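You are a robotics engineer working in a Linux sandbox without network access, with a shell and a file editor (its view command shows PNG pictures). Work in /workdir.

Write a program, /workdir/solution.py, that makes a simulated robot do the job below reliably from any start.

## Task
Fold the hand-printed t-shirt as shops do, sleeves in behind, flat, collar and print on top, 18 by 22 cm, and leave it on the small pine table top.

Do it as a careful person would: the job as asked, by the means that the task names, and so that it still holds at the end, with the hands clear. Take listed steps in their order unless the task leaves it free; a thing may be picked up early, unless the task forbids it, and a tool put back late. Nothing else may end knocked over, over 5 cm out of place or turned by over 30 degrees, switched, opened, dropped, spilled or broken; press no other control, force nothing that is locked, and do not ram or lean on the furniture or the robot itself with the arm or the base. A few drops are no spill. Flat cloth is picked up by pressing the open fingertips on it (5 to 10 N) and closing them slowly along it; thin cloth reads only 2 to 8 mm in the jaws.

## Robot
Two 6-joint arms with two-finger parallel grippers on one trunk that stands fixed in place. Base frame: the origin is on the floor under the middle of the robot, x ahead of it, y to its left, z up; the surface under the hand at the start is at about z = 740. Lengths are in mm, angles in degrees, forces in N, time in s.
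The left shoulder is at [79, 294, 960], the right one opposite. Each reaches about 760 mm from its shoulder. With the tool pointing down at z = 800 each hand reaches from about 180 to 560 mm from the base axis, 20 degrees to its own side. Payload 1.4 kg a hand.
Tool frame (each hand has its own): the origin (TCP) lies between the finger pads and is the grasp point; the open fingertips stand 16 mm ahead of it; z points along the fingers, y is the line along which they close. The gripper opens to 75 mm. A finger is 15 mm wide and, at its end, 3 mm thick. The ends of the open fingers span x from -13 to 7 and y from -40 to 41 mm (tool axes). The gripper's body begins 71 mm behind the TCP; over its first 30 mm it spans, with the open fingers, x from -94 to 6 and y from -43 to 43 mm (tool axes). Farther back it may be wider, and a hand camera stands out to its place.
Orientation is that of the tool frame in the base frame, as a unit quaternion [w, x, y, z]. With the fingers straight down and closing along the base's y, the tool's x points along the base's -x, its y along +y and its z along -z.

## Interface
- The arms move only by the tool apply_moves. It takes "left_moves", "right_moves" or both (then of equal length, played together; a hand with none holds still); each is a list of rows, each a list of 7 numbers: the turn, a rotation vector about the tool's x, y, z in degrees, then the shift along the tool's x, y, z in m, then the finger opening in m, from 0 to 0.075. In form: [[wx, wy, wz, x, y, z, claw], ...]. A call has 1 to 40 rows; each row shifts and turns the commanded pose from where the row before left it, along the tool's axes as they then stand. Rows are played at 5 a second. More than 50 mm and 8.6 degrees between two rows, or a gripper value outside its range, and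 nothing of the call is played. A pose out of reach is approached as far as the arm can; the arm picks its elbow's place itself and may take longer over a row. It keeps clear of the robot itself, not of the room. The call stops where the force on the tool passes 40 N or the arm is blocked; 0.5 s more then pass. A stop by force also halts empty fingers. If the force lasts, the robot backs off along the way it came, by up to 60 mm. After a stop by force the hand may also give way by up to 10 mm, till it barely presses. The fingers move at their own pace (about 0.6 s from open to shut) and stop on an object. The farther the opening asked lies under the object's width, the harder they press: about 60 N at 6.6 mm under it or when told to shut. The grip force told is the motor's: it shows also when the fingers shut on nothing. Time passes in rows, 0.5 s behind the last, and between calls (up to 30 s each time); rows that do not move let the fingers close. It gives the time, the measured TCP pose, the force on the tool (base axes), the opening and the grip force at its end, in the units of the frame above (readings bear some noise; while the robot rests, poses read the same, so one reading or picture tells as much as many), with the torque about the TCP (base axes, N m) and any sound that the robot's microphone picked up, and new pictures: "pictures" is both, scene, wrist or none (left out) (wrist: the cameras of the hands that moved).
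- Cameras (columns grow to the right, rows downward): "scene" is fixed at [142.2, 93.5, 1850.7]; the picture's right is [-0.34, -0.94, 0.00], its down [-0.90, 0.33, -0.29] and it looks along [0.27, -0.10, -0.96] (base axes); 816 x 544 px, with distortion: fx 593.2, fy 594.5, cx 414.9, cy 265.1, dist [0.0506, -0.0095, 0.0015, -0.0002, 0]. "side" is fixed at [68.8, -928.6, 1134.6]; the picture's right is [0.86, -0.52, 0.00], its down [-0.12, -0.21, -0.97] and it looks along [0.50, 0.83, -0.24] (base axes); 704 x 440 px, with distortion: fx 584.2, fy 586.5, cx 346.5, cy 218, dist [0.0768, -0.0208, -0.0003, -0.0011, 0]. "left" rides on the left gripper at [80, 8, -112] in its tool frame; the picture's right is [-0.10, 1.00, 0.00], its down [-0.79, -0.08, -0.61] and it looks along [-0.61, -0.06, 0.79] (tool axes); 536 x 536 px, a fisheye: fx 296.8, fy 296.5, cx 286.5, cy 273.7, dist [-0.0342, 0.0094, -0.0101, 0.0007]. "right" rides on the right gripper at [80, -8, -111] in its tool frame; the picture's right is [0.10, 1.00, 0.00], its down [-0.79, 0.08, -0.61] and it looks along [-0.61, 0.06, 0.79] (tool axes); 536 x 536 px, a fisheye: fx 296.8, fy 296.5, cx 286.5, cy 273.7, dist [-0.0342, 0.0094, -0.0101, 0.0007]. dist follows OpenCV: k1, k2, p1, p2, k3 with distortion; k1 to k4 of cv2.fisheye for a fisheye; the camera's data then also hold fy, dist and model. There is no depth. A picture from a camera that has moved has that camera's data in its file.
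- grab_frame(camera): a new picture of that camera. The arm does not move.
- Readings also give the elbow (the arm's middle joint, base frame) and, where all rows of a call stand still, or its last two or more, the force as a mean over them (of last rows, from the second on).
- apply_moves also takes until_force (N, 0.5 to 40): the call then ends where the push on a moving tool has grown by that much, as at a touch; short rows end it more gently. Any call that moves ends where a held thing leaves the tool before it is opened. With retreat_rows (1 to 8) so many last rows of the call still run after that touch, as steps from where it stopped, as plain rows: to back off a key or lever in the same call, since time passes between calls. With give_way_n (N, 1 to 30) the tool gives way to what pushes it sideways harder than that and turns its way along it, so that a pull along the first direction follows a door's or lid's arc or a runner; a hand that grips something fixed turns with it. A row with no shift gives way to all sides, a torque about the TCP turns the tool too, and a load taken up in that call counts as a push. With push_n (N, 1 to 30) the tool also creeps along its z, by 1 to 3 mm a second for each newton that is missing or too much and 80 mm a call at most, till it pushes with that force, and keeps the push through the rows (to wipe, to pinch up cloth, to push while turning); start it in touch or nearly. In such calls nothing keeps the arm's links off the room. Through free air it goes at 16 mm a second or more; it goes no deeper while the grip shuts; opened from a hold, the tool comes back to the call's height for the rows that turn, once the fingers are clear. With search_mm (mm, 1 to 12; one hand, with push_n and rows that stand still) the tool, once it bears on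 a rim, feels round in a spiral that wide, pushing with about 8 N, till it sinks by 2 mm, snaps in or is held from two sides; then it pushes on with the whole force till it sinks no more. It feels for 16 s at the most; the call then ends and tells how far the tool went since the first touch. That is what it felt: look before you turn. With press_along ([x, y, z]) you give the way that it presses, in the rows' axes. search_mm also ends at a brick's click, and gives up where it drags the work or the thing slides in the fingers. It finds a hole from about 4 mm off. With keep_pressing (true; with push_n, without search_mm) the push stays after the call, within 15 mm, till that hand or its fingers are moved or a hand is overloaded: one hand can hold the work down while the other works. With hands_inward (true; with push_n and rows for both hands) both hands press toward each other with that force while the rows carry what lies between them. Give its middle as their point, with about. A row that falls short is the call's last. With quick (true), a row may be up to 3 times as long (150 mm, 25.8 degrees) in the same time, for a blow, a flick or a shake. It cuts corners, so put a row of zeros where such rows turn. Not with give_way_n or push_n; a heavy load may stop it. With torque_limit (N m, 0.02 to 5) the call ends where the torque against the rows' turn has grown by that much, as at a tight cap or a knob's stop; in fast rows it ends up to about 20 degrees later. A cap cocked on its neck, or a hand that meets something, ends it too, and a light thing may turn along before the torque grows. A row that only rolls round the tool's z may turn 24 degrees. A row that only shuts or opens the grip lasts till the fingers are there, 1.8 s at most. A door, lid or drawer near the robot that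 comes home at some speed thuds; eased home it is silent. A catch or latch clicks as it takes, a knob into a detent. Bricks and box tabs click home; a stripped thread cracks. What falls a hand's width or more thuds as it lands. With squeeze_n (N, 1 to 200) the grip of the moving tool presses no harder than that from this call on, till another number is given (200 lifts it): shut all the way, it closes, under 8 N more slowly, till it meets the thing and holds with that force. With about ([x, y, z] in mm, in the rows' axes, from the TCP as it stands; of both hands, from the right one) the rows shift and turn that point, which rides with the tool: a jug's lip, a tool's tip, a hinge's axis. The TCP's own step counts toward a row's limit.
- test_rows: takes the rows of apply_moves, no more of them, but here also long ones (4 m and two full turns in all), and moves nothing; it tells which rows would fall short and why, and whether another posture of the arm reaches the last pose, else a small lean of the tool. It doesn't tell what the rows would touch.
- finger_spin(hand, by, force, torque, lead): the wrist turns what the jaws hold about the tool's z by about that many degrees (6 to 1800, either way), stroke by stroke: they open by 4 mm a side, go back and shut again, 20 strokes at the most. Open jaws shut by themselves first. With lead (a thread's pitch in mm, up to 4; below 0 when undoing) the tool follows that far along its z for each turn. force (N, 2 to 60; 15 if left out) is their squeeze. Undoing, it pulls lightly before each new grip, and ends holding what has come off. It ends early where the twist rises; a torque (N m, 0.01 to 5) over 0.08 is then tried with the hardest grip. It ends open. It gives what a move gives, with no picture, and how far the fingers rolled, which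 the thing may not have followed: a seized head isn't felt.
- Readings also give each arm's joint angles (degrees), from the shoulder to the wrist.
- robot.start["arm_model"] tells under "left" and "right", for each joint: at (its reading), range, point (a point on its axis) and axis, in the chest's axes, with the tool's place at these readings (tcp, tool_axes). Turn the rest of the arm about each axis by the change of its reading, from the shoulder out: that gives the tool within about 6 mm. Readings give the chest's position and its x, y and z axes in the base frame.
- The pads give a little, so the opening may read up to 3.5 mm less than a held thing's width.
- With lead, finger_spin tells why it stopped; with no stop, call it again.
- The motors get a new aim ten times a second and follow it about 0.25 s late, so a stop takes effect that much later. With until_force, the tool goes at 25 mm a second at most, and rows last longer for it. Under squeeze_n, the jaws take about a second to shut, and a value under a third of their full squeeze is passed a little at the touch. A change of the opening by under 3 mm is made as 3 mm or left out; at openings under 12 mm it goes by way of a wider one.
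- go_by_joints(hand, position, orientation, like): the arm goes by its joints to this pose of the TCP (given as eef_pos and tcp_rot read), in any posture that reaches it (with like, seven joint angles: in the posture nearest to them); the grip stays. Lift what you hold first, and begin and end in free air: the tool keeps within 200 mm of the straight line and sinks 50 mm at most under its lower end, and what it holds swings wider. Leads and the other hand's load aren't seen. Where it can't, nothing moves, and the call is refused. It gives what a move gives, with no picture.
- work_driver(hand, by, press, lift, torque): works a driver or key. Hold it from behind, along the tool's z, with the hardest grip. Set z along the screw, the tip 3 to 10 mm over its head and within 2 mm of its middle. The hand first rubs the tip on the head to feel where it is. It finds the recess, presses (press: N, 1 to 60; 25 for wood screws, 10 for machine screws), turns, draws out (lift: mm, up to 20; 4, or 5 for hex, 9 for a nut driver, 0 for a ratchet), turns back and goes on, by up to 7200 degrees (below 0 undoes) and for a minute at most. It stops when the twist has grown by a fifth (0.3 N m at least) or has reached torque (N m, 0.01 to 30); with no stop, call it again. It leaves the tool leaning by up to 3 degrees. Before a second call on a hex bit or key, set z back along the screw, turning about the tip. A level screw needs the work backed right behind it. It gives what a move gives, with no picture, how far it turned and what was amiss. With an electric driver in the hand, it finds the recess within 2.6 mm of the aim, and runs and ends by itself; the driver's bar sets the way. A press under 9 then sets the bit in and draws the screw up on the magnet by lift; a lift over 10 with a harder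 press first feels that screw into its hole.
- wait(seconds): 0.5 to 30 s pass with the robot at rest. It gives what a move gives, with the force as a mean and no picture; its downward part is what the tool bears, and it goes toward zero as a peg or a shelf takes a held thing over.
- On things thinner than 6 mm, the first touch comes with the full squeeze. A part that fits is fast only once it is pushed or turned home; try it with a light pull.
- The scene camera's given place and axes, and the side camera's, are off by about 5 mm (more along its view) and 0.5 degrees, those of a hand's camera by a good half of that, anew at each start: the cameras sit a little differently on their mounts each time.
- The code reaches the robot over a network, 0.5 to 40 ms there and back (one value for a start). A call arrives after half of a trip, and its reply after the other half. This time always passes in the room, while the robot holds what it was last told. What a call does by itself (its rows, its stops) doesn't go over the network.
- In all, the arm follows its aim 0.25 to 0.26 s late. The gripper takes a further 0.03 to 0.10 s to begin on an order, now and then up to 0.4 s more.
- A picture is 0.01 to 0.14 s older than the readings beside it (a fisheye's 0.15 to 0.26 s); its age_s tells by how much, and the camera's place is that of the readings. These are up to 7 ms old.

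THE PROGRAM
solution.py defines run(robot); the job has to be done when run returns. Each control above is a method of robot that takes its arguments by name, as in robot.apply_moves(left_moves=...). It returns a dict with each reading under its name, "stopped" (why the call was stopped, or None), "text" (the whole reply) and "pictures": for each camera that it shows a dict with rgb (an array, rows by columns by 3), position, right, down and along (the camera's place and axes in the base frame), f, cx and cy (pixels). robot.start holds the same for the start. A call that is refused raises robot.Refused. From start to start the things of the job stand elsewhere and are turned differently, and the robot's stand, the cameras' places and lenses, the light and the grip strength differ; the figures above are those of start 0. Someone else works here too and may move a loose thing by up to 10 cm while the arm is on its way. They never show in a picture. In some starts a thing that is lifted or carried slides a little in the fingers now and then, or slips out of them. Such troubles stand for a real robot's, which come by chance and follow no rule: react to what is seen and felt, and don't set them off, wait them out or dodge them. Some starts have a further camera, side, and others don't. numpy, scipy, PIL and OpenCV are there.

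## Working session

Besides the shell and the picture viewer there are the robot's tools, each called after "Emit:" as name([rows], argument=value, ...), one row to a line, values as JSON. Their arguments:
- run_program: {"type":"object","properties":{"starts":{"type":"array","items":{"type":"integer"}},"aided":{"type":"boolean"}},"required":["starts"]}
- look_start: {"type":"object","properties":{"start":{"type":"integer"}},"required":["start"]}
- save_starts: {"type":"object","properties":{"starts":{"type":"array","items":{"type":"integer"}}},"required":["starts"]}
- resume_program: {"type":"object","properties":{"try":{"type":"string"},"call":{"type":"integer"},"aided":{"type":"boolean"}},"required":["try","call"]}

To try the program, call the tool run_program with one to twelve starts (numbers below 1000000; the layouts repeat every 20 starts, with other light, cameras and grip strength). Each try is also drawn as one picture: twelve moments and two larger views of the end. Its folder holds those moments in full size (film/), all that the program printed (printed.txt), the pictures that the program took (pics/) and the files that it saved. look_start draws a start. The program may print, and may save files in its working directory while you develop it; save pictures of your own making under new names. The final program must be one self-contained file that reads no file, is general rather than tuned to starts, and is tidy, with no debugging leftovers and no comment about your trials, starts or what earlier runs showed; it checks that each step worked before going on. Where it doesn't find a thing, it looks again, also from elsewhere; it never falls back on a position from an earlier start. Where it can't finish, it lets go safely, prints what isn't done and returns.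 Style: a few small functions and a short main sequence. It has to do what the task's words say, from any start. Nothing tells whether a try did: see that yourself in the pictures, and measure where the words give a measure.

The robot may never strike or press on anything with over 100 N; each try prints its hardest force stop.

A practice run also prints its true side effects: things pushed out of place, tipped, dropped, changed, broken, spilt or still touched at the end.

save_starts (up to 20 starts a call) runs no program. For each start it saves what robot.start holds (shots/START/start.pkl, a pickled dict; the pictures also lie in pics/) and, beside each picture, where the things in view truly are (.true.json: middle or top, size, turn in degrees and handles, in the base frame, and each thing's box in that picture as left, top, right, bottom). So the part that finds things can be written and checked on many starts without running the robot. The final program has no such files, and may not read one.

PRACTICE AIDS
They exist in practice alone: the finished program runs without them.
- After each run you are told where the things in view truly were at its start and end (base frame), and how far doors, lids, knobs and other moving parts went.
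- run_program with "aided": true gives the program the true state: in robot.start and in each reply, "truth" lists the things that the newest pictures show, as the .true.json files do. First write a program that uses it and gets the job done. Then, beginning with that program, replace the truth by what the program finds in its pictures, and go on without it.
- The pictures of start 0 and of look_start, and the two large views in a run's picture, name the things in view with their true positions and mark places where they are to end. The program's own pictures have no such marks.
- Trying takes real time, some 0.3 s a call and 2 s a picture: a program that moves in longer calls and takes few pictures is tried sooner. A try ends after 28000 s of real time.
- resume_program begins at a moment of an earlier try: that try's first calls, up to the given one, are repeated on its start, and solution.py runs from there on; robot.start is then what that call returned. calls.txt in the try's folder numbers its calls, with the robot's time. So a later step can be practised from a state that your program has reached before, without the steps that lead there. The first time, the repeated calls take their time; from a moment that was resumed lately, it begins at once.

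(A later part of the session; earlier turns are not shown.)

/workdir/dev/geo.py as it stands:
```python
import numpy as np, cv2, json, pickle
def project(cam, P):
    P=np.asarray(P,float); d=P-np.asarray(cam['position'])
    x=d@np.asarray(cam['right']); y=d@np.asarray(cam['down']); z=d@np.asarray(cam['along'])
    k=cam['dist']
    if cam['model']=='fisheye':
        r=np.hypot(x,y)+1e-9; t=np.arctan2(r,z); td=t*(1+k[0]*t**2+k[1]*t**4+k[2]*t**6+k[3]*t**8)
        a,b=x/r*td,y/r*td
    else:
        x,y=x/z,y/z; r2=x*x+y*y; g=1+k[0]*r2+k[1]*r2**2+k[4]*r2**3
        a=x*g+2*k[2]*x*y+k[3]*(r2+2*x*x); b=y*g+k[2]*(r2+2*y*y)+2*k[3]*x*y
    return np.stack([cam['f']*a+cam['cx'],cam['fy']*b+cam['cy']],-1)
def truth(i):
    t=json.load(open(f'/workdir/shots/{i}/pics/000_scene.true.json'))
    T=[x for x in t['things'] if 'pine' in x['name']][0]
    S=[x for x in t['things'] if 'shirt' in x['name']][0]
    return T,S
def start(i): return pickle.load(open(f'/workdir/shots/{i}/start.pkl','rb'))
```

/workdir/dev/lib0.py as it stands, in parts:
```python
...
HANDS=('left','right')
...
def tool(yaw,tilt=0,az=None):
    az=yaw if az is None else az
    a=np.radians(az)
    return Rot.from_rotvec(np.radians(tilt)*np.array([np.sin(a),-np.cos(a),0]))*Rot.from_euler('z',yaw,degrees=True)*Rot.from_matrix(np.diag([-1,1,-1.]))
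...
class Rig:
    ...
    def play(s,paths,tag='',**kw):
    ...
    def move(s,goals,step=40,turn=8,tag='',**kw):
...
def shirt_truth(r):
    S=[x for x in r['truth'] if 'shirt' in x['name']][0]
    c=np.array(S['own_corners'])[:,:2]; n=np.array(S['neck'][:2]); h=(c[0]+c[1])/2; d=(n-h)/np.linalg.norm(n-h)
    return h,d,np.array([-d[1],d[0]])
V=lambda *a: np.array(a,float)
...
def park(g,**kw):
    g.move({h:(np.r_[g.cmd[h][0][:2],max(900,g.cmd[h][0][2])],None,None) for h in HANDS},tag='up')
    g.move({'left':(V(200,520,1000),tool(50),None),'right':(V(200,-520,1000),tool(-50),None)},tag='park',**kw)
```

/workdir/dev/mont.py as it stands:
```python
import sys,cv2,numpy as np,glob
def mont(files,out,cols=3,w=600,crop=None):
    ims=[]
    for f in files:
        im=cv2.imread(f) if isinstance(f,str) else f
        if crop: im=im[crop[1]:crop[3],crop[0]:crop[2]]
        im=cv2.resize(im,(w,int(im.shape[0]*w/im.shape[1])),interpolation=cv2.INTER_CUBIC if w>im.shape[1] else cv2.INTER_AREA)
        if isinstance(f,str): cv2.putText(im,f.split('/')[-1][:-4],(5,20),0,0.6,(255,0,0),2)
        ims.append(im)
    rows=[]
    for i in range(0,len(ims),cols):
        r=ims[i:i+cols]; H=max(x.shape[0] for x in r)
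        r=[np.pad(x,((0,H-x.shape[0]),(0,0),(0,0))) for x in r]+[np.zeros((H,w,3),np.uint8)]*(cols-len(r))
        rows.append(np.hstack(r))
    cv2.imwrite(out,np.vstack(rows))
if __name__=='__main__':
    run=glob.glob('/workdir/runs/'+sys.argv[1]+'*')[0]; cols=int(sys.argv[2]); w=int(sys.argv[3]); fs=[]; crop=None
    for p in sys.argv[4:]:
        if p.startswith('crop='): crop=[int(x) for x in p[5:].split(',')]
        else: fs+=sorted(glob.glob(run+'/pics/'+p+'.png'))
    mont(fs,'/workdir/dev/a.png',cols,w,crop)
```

```bash
cd /workdir; ls runs; for r in runs/00[34]*; do grep -E "^(\[[0-9]|    |stopped|Trace)" $r/printed.txt | cut -c1-230; done
```

```text
002_start0
003_start0
003_start6
[1 up] t=0.8 real=1 stop=None
    left pos [337.9 202.9 950. ] err [0.1 0.  0.1] rerr [0. 0. 0.] F [0.1, -0.2, 0.0] M [0.03, 0.0, -0.02] gap 75.0 grip 0.0 q [16.6, 14.3, 0.0, 95.4, 70.3, 89.6, 16.7]
    right pos [ 311.8 -121.7  951. ] err [ 0.1 -0.2  0. ] rerr [ 0.1 -0.1 -0.1] F [-0.5, 0.3, 0.0] M [-0.02, -0.05, -0.02] gap 75.0 grip 0.1 q [30.9, 15.6, 0.0, 93.3, 70.3, 89.6, 30.9]
[2 park] t=3.5 real=3 stop=None
    left pos [201.2 518.  997. ] err [ 1.2 -2.  -3. ] rerr [0.  0.3 0.1] F [-0.4, -1.4, -0.9] M [0.03, -0.02, -0.02] gap 75.0 grip 0.0 q [-56.0, 7.0, 0.0, 93.3, 79.8, 90.2, -5.8]
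    right pos [ 199.9 -518.9  998.9] err [-0.1  1.1 -1.1] rerr [-0.1 -0.3 -0.2] F [-0.8, 2.6, -1.3] M [-0.05, 0.0, -0.02] gap 75.0 grip 0.1 q [-56.5, 6.7, 0.0, 93.1, 79.9, 89.8, -6.3]
[3 over] t=6.9 real=5 stop=None
    left pos [346.5 137.9 852.8] err [-1.4  1.3  2.8] rerr [-0.2  0.2  0. ] F [-2.4, 0.5, 0.3] M [0.02, 0.01, -0.02] gap 0.0 grip 41.9 q [24.0, 24.9, 0.0, 103.9, 51.4, 89.7, 44.1]
    right pos [ 555.3 -169.3  852.4] err [-1.1 -2.8  2.4] rerr [ 0.3 -0.9 -0.8] F [-5.4, -1.9, -0.8] M [0.01, -0.02, -0.04] gap 0.0 grip 44.9 q [17.7, 51.8, 0.0, 58.9, 52.4, 91.0, -31.7]
[4 low] t=8.5 real=7 stop=None
    left pos [351.7 135.9 773.1] err [ 3.8 -0.7  5.1] rerr [-0.5 -0.4  0.3] F [0.1, -0.8, 1.3] M [0.04, 0.03, -0.01] gap 0.0 grip 41.5 q [23.9, 34.7, 0.0, 109.5, 35.2, 89.7, 44.2]
    right pos [ 556.4 -169.6  774.9] err [-0.  -3.1  6.9] rerr [-0.  -0.3 -0.5] F [-5.4, -1.2, 0.4] M [0.04, -0.03, -0.04] gap 0.0 grip 44.8 q [17.6, 62.4, 0.0, 56.2, 49.1, 90.7, -32.0]
[5 press] t=10.7 real=16 stop=None
    left pos [351.5 135.9 757.5] err [  3.6  -0.7 -10.5] rerr [-0.5 -0.3  0.3] F [0.1, -0.7, 5.3] M [0.02, -0.03, 0.0] gap 0.0 grip 41.7 q [23.9, 37.0, 0.0, 110.1, 32.4, 89.7, 44.2]
    right pos [ 561.1 -166.6  761. ] err [ 4.7 -0.1 -7. ] rerr [-0.1 -0.3 -0.3] F [-4.7, -1.2, 2.3] M [0.03, 0.01, 0.0] gap 0.0 grip 45.1 q [17.7, 65.3, 0.0, 53.8, 48.6, 90.7, -32.0]
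[6 turn] t=13.6 real=39 stop=None
    left pos [473.9 173.8 757.5] err [ -5.1  -2.9 -10.5] rerr [-0.8  0.8 -0. ] F [-3.6, 0.8, 3.9] M [-0.03, 0.03, 0.03] gap 0.0 grip 41.2 q [17.0, 59.2, 0.0, 67.5, 54.0, 89.1, -3.9]
    right pos [ 462.3 -183.8  756.9] err [ 23.9   5.2 -11.1] rerr [ 0.5 -3.8  0.4] F [4.7, 1.7, 6.3] M [-0.07, 0.05, 0.04] gap 0.0 grip 44.9 q [15.6, 51.6, 0.0, 81.6, 43.0, 90.5, 6.1]
[7 turn] t=16.9 real=79 stop=None
    left pos [616.3 123.1 762.3] err [ 6.3  3.1 -5.7] rerr [-0.2 -1.3  0.7] F [-3.2, 1.2, 2.7] M [-0.03, -0.01, 0.01] gap 0.0 grip 41.3 q [20.9, 66.5, 0.0, 54.6, 31.6, 91.7, -40.6]
    right pos [ 361.2 -127.7  757.9] err [ 21.2   2.3 -10.1] rerr [ 0.7 -2.9 -0.4] F [3.2, -0.5, 6.4] M [-0.05, -0.01, 0.02] gap 0.0 grip 45.1 q [24.0, 36.0, 0.0, 111.4, 29.7, 90.6, 56.1]
[8 up] t=18.4 real=91 stop=None
    left pos [616.2 123.1 894.7] err [-0.1  0.  -5.3] rerr [-0.1  0.5 -0.2] F [-5.3, 2.0, -0.9] M [0.03, -0.05, 0.0] gap 0.0 grip 41.0 q [20.9, 63.4, 0.0, 30.1, 59.6, 91.5, -40.7]
    right pos [ 350.1 -132.6  884. ] err [-11.1  -4.9 -16. ] rerr [-1.3  3.2  0.2] F [0.5, -0.2, -0.6] M [-0.05, -0.03, 0.02] gap 0.0 grip 44.9 q [24.0, 22.4, 0.0, 99.9, 58.2, 90.5, 55.9]
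[9 park] t=22.0 real=98 stop=None
    left pos [206.3 519.6 996.9] err [ 6.3 -0.4 -3.1] rerr [ 0.4  1.1 -0.5] F [0.3, -1.1, -1.1] M [-0.01, -0.02, 0.03] gap 0.0 grip 41.4 q [-54.7, 8.0, 0.0, 92.2, 80.1, 91.1, -5.2]
    right pos [ 197.3 -515.1 1001.5] err [-2.7  4.9  1.5] rerr [-0.5  2.4  0. ] F [-1.2, 1.9, -1.3] M [-0.01, -0.04, -0.01] gap 0.0 grip 44.5 q [-55.1, 6.7, 0.0, 92.8, 81.3, 92.3, -5.1]
[1 up] t=0.8 real=1 stop=None
    left pos [ 301.8  138.9 1013.1] err [0. 0. 0.] rerr [-0.   0.   0.1] F [0.2, 0.7, -1.0] M [-0.01, 0.02, 0.02] gap 75.0 grip 0.1 q [29.1, 12.5, 0.0, 83.1, 84.1, 89.4, 29.0]
    right pos [320.6 -88.5 951. ] err [0.  0.1 0. ] rerr [0. 0. 0.] F [0.3, 0.6, 0.8] M [-0.01, 0.02, 0.01] gap 75.0 grip 0.1 q [34.6, 21.8, 0.0, 85.2, 72.8, 89.6, 34.5]
[2 park] t=3.7 real=3 stop=None
    left pos [197.5 519.3 999.2] err [-2.5 -0.7 -0.8] rerr [0.4 0.4 0.3] F [-0.6, -1.9, -1.2] M [0.03, 0.01, -0.02] gap 75.0 grip 0.0 q [-56.5, 6.6, 0.0, 93.2, 80.1, 90.6, -6.2]
    right pos [ 199.  -518.6  999.2] err [-1.   1.4 -0.8] rerr [-0.4 -0.1 -0.1] F [-1.1, 1.7, -1.0] M [0.0, -0.02, -0.03] gap 75.0 grip 0.0 q [-56.4, 6.4, 0.0, 93.4, 79.8, 90.2, -6.3]
[3 over] t=6.3 real=5 stop=None
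    right pos [ 284.9 -189.2  850.3] err [-2.5  0.7  0.3] rerr [ 0.1  0.1 -0.2] F [-0.9, -1.2, 0.4] M [0.03, 0.01, 0.04] gap 29.6 grip 0.0 q [20.9, 11.1, 0.0, 123.4, 45.6, 89.8, 30.9]
[4 low] t=7.6 real=7 stop=None
    right pos [ 290.  -187.   773.1] err [2.6 2.9 3.1] rerr [ 0.4 -0.5 -0.3] F [-0.5, 0.3, 1.6] M [0.04, 0.02, 0.01] gap 29.6 grip 0.0 q [20.9, 23.1, 0.0, 129.2, 27.1, 89.8, 31.0]
[5 press] t=9.3 real=12 stop=None
    right pos [ 290.2 -187.4  756.6] err [  2.8   2.5 -13.4] rerr [ 0.4 -0.5 -0.3] F [-0.7, 0.1, 3.4] M [0.02, 0.02, 0.0] gap 29.6 grip 0.0 q [20.9, 26.2, 0.0, 129.9, 23.3, 89.8, 31.0]
[6 close] t=20.9 real=126 stop=None
    right pos [ 290.9 -183.   756.3] err [  3.5   6.9 -13.7] rerr [ 1.8 -0.5 -0.1] F [0.5, -0.1, 7.0] M [0.0, -0.01, 0.0] gap 0.0 grip 27.2 q [20.9, 26.3, 0.0, 129.9, 22.7, 88.6, 30.9]
[7 shut] t=21.6 real=134 stop=None
    right pos [ 290.9 -183.   756.2] err [ 0.   0.  -0.1] rerr [0. 0. 0.] F [0.1, 0.6, 7.4] M [0.0, 0.03, -0.02] gap 0.0 grip 27.2 q [20.9, 26.3, 0.0, 129.9, 22.7, 88.6, 30.9]
[8 lift] t=23.1 real=140 stop=None
    right pos [ 298.7 -105.2  835.5] err [ -4.   -4.  -10.7] rerr [-1.4  0.7  0.1] F [-1.9, -1.4, -0.1] M [0.03, 0.0, 0.01] gap 0.0 grip 26.7 q [33.3, 22.5, 0.0, 111.8, 45.6, 89.4, 43.1]
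[9 lay] t=24.7 real=145 stop=None
    right pos [313.2 -20.2 759.1] err [ -4.8  -7.6 -11.3] rerr [-1.5  0.7  0. ] F [-1.7, -2.1, 0.7] M [0.0, 0.02, 0.0] gap 0.0 grip 26.9 q [42.4, 43.5, 0.0, 97.4, 39.2, 89.6, 52.2]
[10 open] t=26.0 real=155 stop=None
    right pos [314.7 -14.8 760.1] err [ -4.2  -7.2 -11.9] rerr [-1.3  0.5  0.1] F [-1.7, -1.3, 0.6] M [0.0, -0.01, 0.02] gap 25.0 grip 0.1 q [42.9, 44.0, 0.0, 96.2, 39.6, 89.7, 52.6]
[11 away] t=27.1 real=161 stop=None
    right pos [316.3   0.6 839.9] err [ -5.1  -6.6 -20.1] rerr [-2.3  1.2  0.1] F [0.7, 0.4, -0.5] M [0.01, 0.02, 0.07] gap 25.0 grip 0.0 q [44.3, 38.9, 0.0, 84.7, 57.3, 89.7, 54.0]
[12 up] t=27.9 real=163 stop=None
    left pos [198.  520.6 999.4] err [-2.   0.6 -0.6] rerr [0.5 0.3 0.4] F [-0.7, -0.5, 0.1] M [0.05, 0.02, -0.02] gap 75.0 grip 0.1 q [-56.5, 6.8, 0.0, 92.9, 80.1, 90.6, -6.2]
    right pos [317.7   3.3 879.2] err [ -3.7  -3.9 -20.8] rerr [-2.2  1.2  0.1] F [-0.2, -0.3, -0.2] M [0.0, 0.01, 0.0] gap 25.0 grip 0.0 q [44.4, 36.9, 0.0, 78.8, 65.1, 89.7, 54.2]
[13 park] t=31.2 real=169 stop=None
    left pos [198.1 520.6 999.4] err [-1.9  0.6 -0.6] rerr [0.5 0.3 0.4] F [-0.5, -1.8, -0.1] M [0.04, 0.03, 0.01] gap 75.0 grip 0.0 q [-56.5, 6.8, 0.0, 92.9, 80.1, 90.6, -6.2]
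    right pos [ 197.5 -517.5 1002.9] err [-2.5  2.5  2.9] rerr [-2.   0.4 -0.1] F [-1.7, 1.9, -2.1] M [-0.01, -0.02, 0.03] gap 25.0 grip 0.0 q [-55.8, 5.2, 0.0, 93.8, 79.7, 91.5, -5.8]
[14 over] t=35.6 real=173 stop=None
    left pos [340.9 126.3 850.9] err [-0.7  2.9  0.9] rerr [-0.1 -0.1  0.8] F [-1.9, 2.0, 1.0] M [-0.04, 0.01, 0.02] gap 30.4 grip 0.0 q [38.3, 22.9, 0.0, 107.2, 49.7, 90.0, -60.7]
[15 low] t=36.9 real=175 stop=None
    left pos [345.2 121.6 774.7] err [ 3.6 -1.8  4.7] rerr [-0.5 -0.6  0.5] F [-0.2, -0.5, 0.7] M [0.01, 0.02, 0.04] gap 30.4 grip 0.0 q [38.6, 32.8, 0.0, 112.3, 34.1, 90.0, -60.8]
[16 press] t=38.6 real=181 stop=None
    left pos [344.6 121.7 757.7] err [  3.   -1.7 -12.3] rerr [-0.5 -0.5  0.3] F [-0.7, 1.3, 4.1] M [-0.05, -0.07, 0.0] gap 30.4 grip 0.0 q [38.6, 35.3, 0.0, 113.1, 30.9, 90.0, -60.8]
[17 close] t=40.6 real=190 stop=None
    left pos [351.5 119.4 756.9] err [  9.9  -4.  -13.1] rerr [-1.  -2.   0.2] F [-0.5, 0.5, 6.5] M [-0.06, 0.02, 0.02] gap 0.0 grip 41.3 q [38.5, 35.4, 0.0, 113.1, 29.2, 90.5, -61.1]
[18 shut] t=41.3 real=195 stop=None
    left pos [351.5 119.4 756.9] err [0. 0. 0.] rerr [0. 0. 0.] F [-1.4, 0.4, 7.0] M [-0.06, -0.01, -0.01] gap 0.0 grip 40.9 q [38.5, 35.4, 0.0, 113.1, 29.2, 90.5, -61.1]
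[19 lift] t=42.9 real=202 stop=None
    left pos [321.5  41.4 835.7] err [ -5.1   4.7 -10.5] rerr [0.9 1.5 0. ] F [-1.9, 2.0, 0.1] M [0.03, -0.04, -0.03] gap 0.0 grip 41.2 q [50.1, 33.0, 0.0, 95.5, 51.0, 90.4, -49.6]
[20 lay] t=44.4 real=208 stop=None
    left pos [305.6 -46.1 762.9] err [-5.6  5.9 -7.5] rerr [0.8 1.6 0. ] F [-1.4, 2.1, 0.5] M [0.02, -0.01, 0.0] gap 0.0 grip 41.1 q [58.7, 53.0, 0.0, 78.1, 48.5, 90.4, -41.0]
[21 open] t=45.2 real=215 stop=None
    left pos [303.9 -48.9 763.5] err [-6.5  8.  -8.5] rerr [1.5 1.8 0.2] F [-1.4, 3.0, 1.9] M [-0.02, 0.0, -0.01] gap 25.0 grip 0.1 q [59.1, 54.0, 0.0, 76.1, 50.2, 90.4, -40.5]
[22 away] t=46.3 real=221 stop=None
    left pos [303.3 -64.4 837.9] err [ -4.5   7.3 -22.1] rerr [ 2.2  2.3 -0.1] F [-0.5, 0.9, -0.4] M [-0.02, -0.02, -0.01] gap 25.0 grip 0.0 q [60.1, 52.1, 0.0, 62.0, 67.2, 90.4, -39.7]
[23 up] t=47.1 real=223 stop=None
    left pos [305.4 -66.7 876.1] err [ -2.4   5.  -23.9] rerr [2.2 2.3 0. ] F [0.4, 0.6, -0.9] M [-0.02, -0.03, -0.02] gap 25.0 grip 0.1 q [60.0, 51.8, 0.0, 53.8, 75.7, 90.4, -39.7]
    right pos [ 197.3 -518.7 1003. ] err [-2.7  1.3  3. ] rerr [-2.1  0.5 -0.1] F [-1.0, 0.6, -1.2] M [-0.04, -0.01, 0.0] gap 25.0 grip 0.1 q [-56.0, 5.3, 0.0, 93.6, 79.6, 91.5, -5.8]
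[24 park] t=51.5 real=228 stop=None
    left pos [198.3 520.  998.5] err [-1.7  0.  -1.5] rerr [ 1.5  2.  -0.3] F [-0.8, -1.0, -1.0] M [-0.01, -0.01, -0.03] gap 25.0 grip 0.0 q [-55.4, 6.8, 0.0, 93.2, 79.9, 92.4, -5.7]
    right pos [ 197.3 -518.8 1003.1] err [-2.7  1.2  3.1] rerr [-2.1  0.5 -0.1] F [-0.9, 1.0, -0.5] M [-0.04, 0.0, -0.03] gap 25.0 grip 0.1 q [-56.0, 5.3, 0.0, 93.6, 79.6, 91.4, -5.8]
```

```bash
cd /workdir; ls runs/003_start*/pics | grep png | tr '\n' ' '; python3 dev/mont.py 003_start0 3 620 '00[5-9]_s*' '01*_s*'; cp dev/a.png dev/b.png; python3 dev/mont.py 003_start6 5 380 '0[0-9][1-9]_right' '0[1-9]0_right' '0[1-9]?_left' crop=130,80,430,380
```

```text
000_left.png 000_right.png 000_scene.png 000_side.png 006_scene.png 007_scene.png 008_side.png 009_scene.png 010_side.png 012_scene.png 013_side.png 000_left.png 000_right.png 000_scene.png 000_side.png 006_right.png 009_right.png 010_right.png 011_side.png 012_right.png 013_side.png 016_right.png 017_side.png 019_scene.png 023_left.png 025_left.png 026_left.png 028_side.png 029_left.png 030_side.png 032_left.png 033_side.png 035_scene.png 
```

View /workdir/dev/b.png

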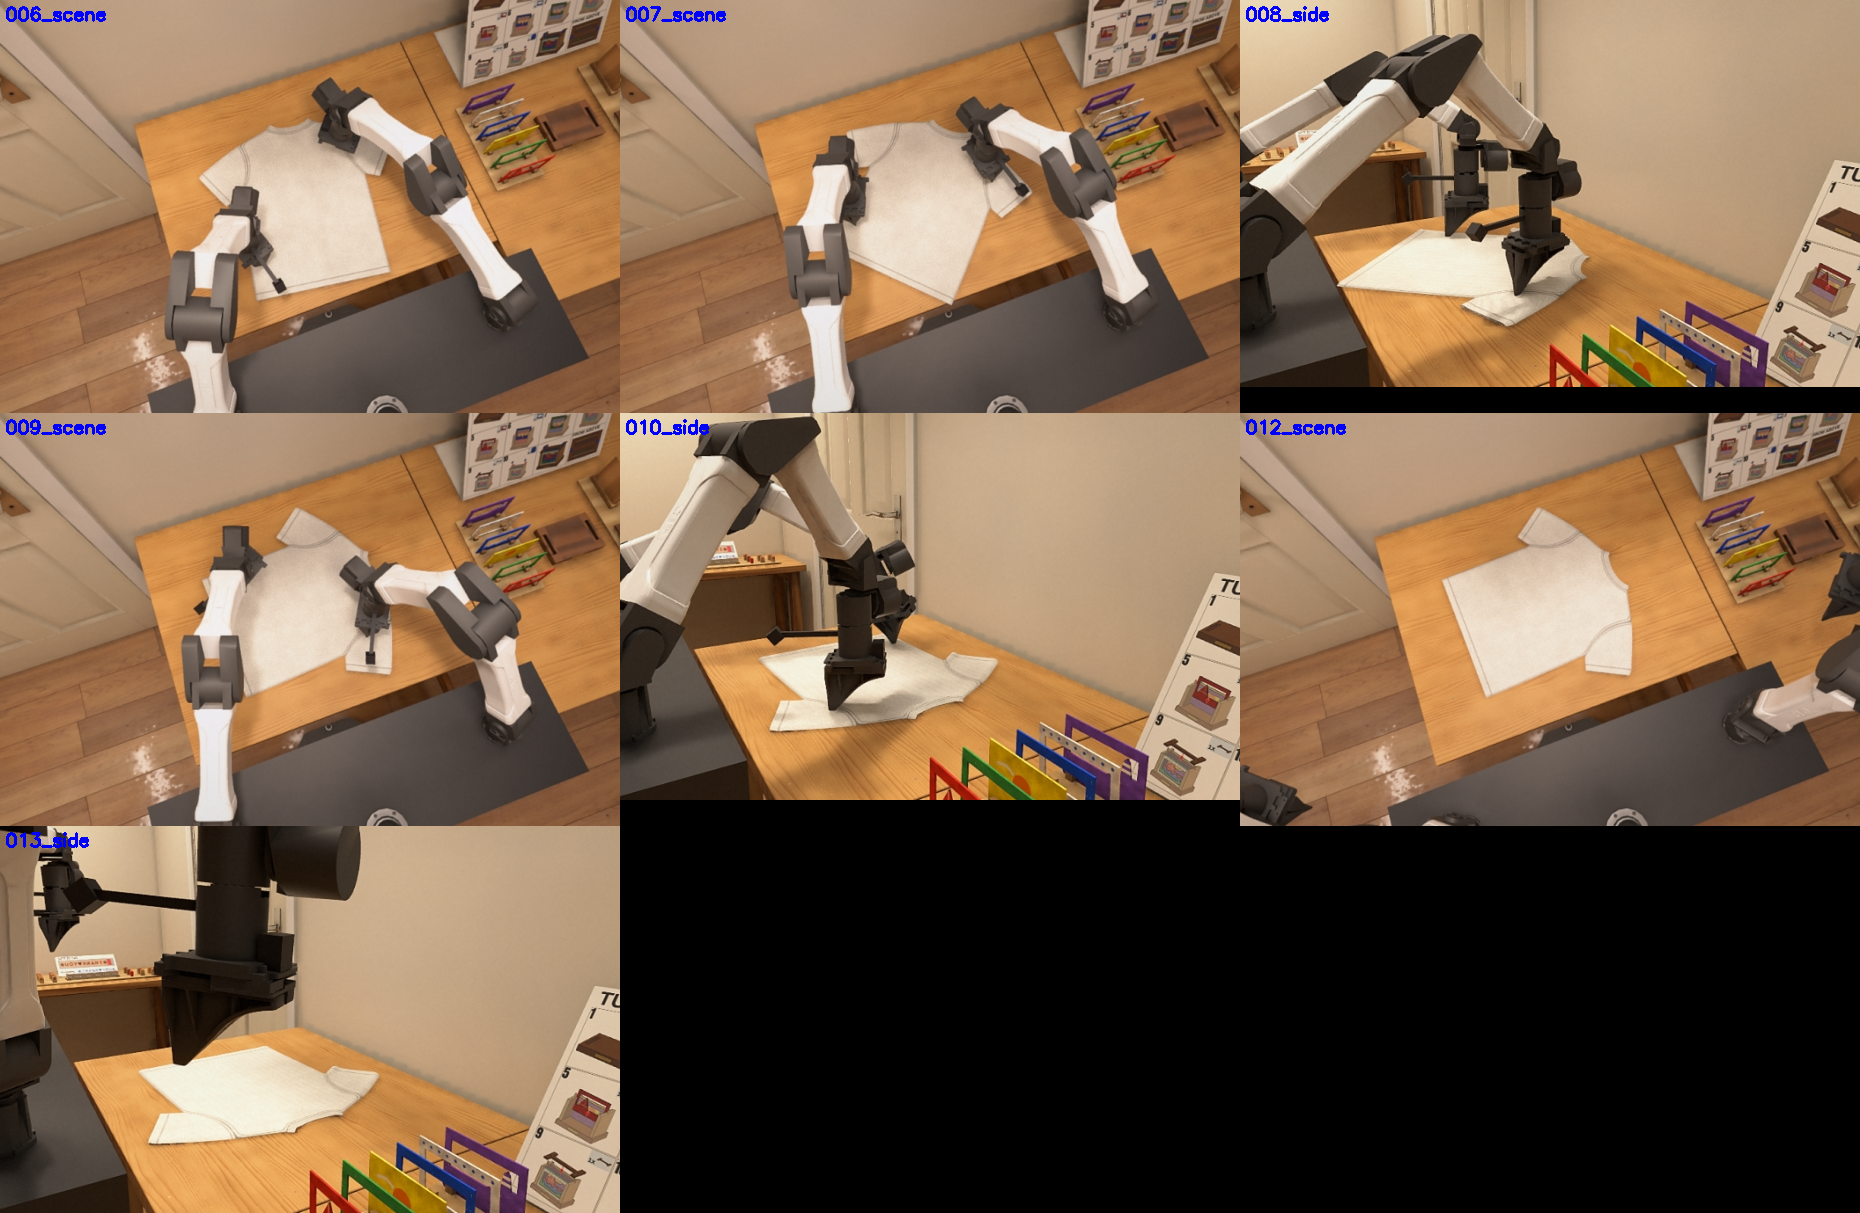

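View /workdir/dev/a.png

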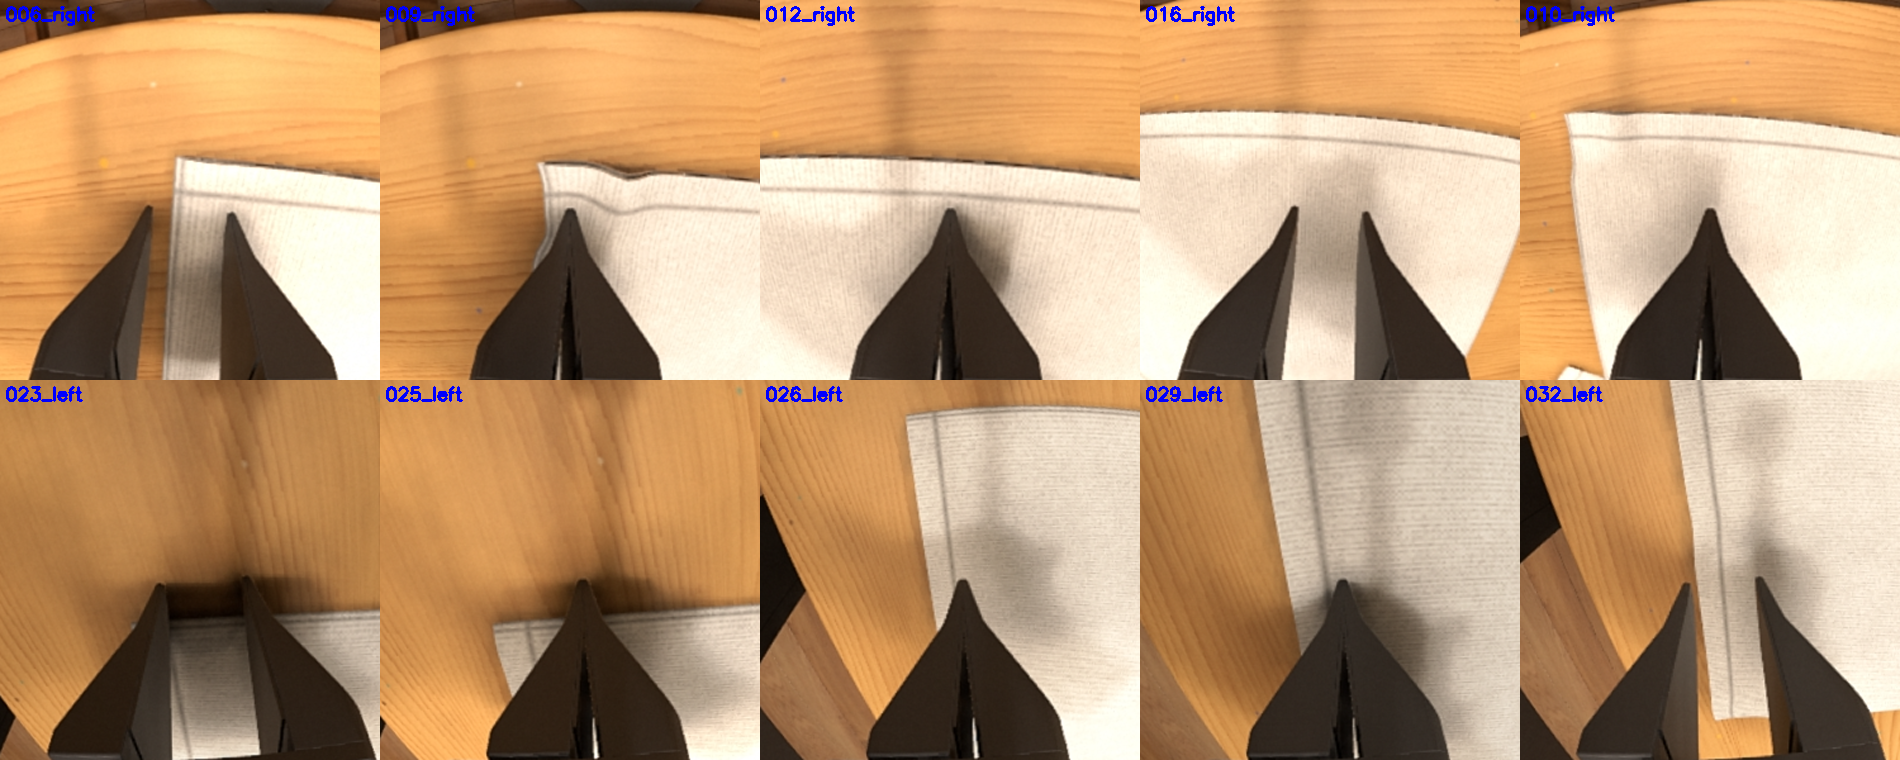

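```bash
cd /workdir; cat >> dev/geo.py <<'EOF'
HALF=[(0,166.5),(265,166.5),(248,204),(338,261),(348,253),(410,142),(440,68),(451,54),(440,32)]
OUT=np.array(HALF+[(436,0)]+[(u,-v) for u,v in HALF[::-1]],float)
def frame(S):
    c=np.array(S['own_corners'])[:,:2]; n=np.array(S['neck'][:2]); h=(c[0]+c[1])/2; d=(n-h)/np.linalg.norm(n-h); return h,d,np.array([-d[1],d[0]])
def load(f):
    cam=json.load(open(f+'.json')); cam={k:(np.array(v) if isinstance(v,list) else v) for k,v in cam.items()}
    cam['rgb']=cv2.imread(f+'.png')[...,::-1].copy(); return cam
EOF
python3 - <<'EOF'
import sys; sys.path.insert(0,'/workdir/dev')
from geo import *; from mont import mont
ims=[]
for i in range(20):
    s=start(i)
    for c in ('scene','left','right'):
        rgb=cv2.GaussianBlur(s['pictures'][c]['rgb'].astype(np.float32),(0,0),1)
        f=(rgb[...,2]+2)/(rgb[...,0]+2)
        if c=='scene' and i<12 or c=='left' and i<6 or c=='right' and i>13:
            ims.append((c,cv2.applyColorMap(np.clip(f*255,0,255).astype(np.uint8),cv2.COLORMAP_TURBO)))
mont([x for c,x in ims if c=='scene']+[x for c,x in ims if c!='scene'],'/workdir/dev/a.png',6,320)
EOF
```

```text
(no output)
```

View /workdir/dev/a.png

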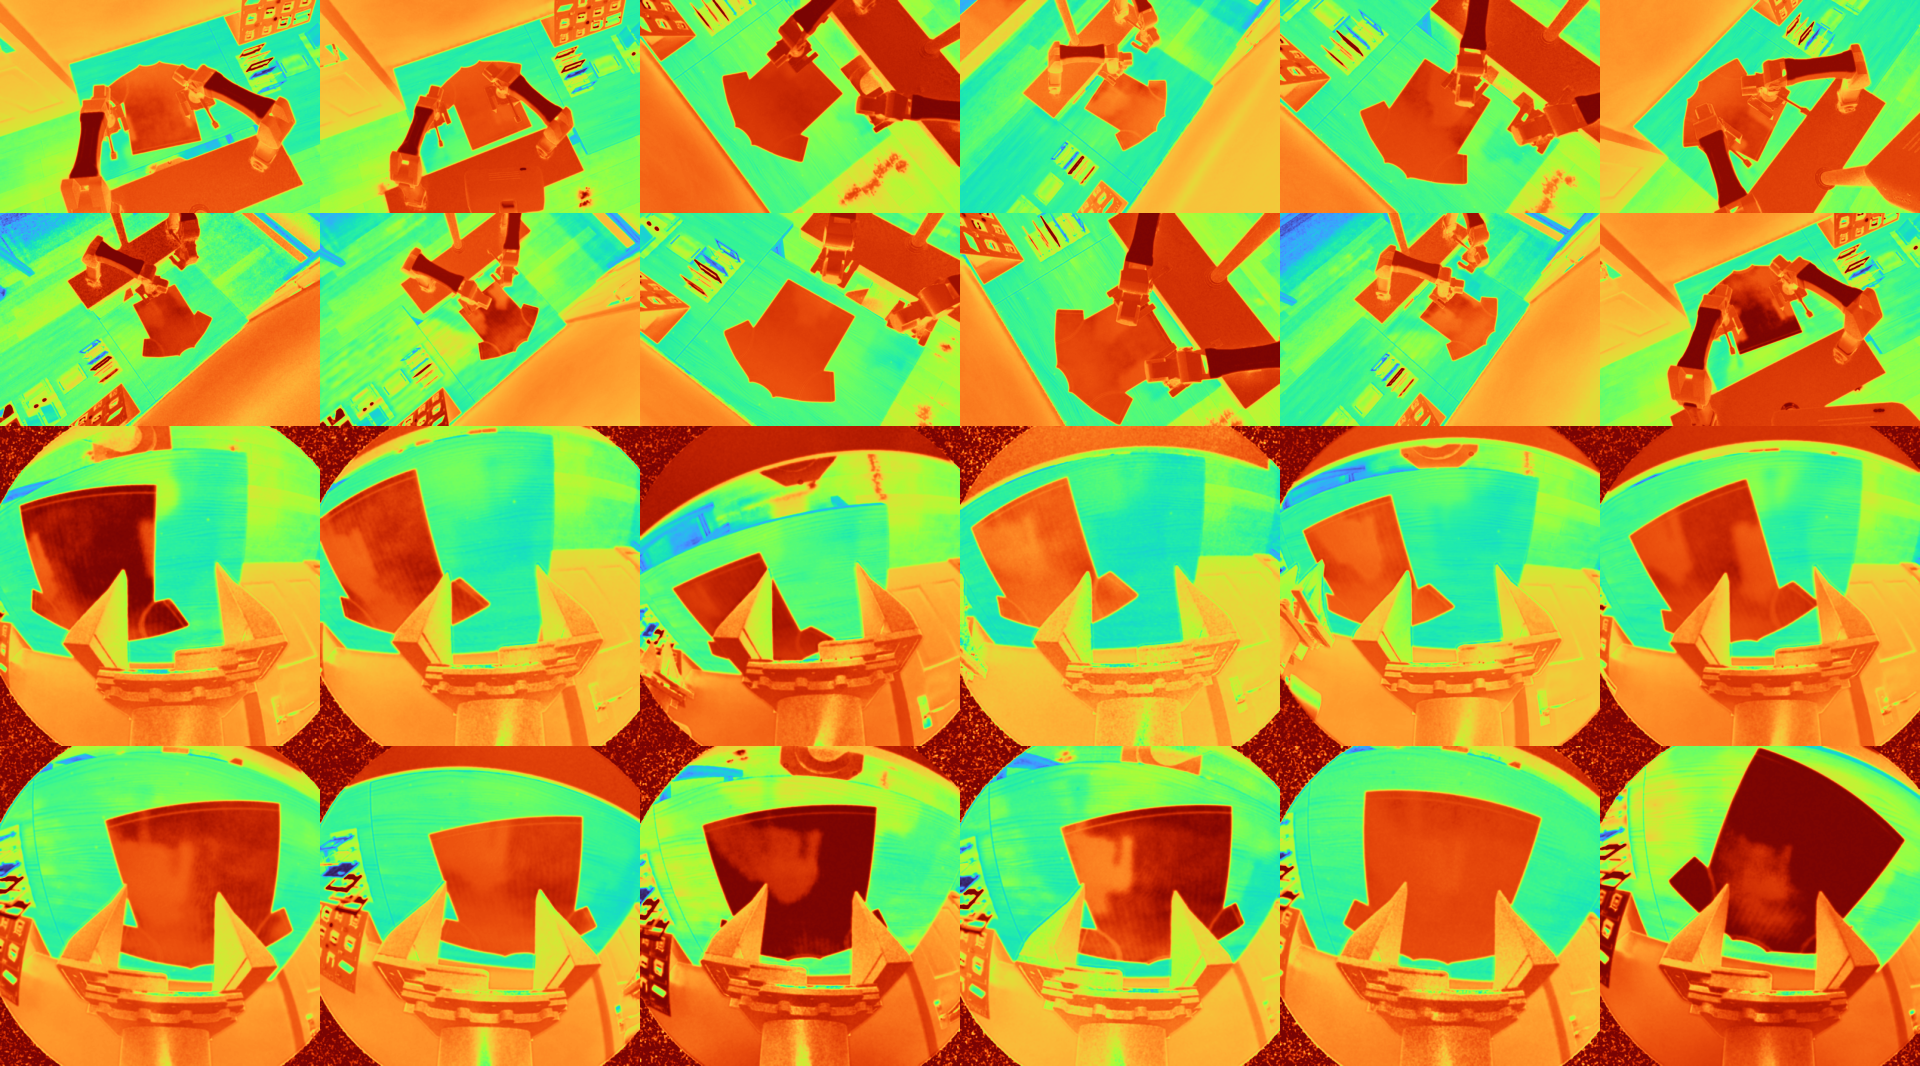

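```bash
cd /workdir; cat > dev/e3.py <<'EOF'
def run(robot):
    g=Rig(robot)
    h,d,e=shirt_truth(robot.start)
    park(g,pictures='scene')
    out=[]
    P=[(330,200,900,0,0,0),(330,200,785,0,0,0),(330,200,785,-90,0,0),(330,220,785,-90,20,-90),(450,200,785,-90,0,0),(560,200,785,-90,15,-90),(560,200,785,-90,25,0),
       (590,130,785,0,30,0),(450,130,785,0,0,0),(300,130,785,-90,28,-90),(300,130,785,-45,0,0),(300,130,785,-90,-20,0),(400,200,900,-45,0,0)]
    for x,y,z,yaw,t,az in P:
        g.move({'left':(V(x,y,z),tool(yaw,t,az),35),'right':(V(x,-y,z),tool(-yaw,t,-az),35)})
        g.play({k:[(*g.cmd[k],35)] for k in HANDS},pictures='wrist')
        out.append({k:v for k,v in g.r.items() if k!='text'}|{'cmd':{k:(g.cmd[k][0],g.cmd[k][1].as_matrix()) for k in HANDS}})
    pickle.dump((robot.start,out),open('cal.pkl','wb'))
    park(g)
EOF
cat dev/lib0.py dev/e3.py > solution.py
```

```text
(no output)
```

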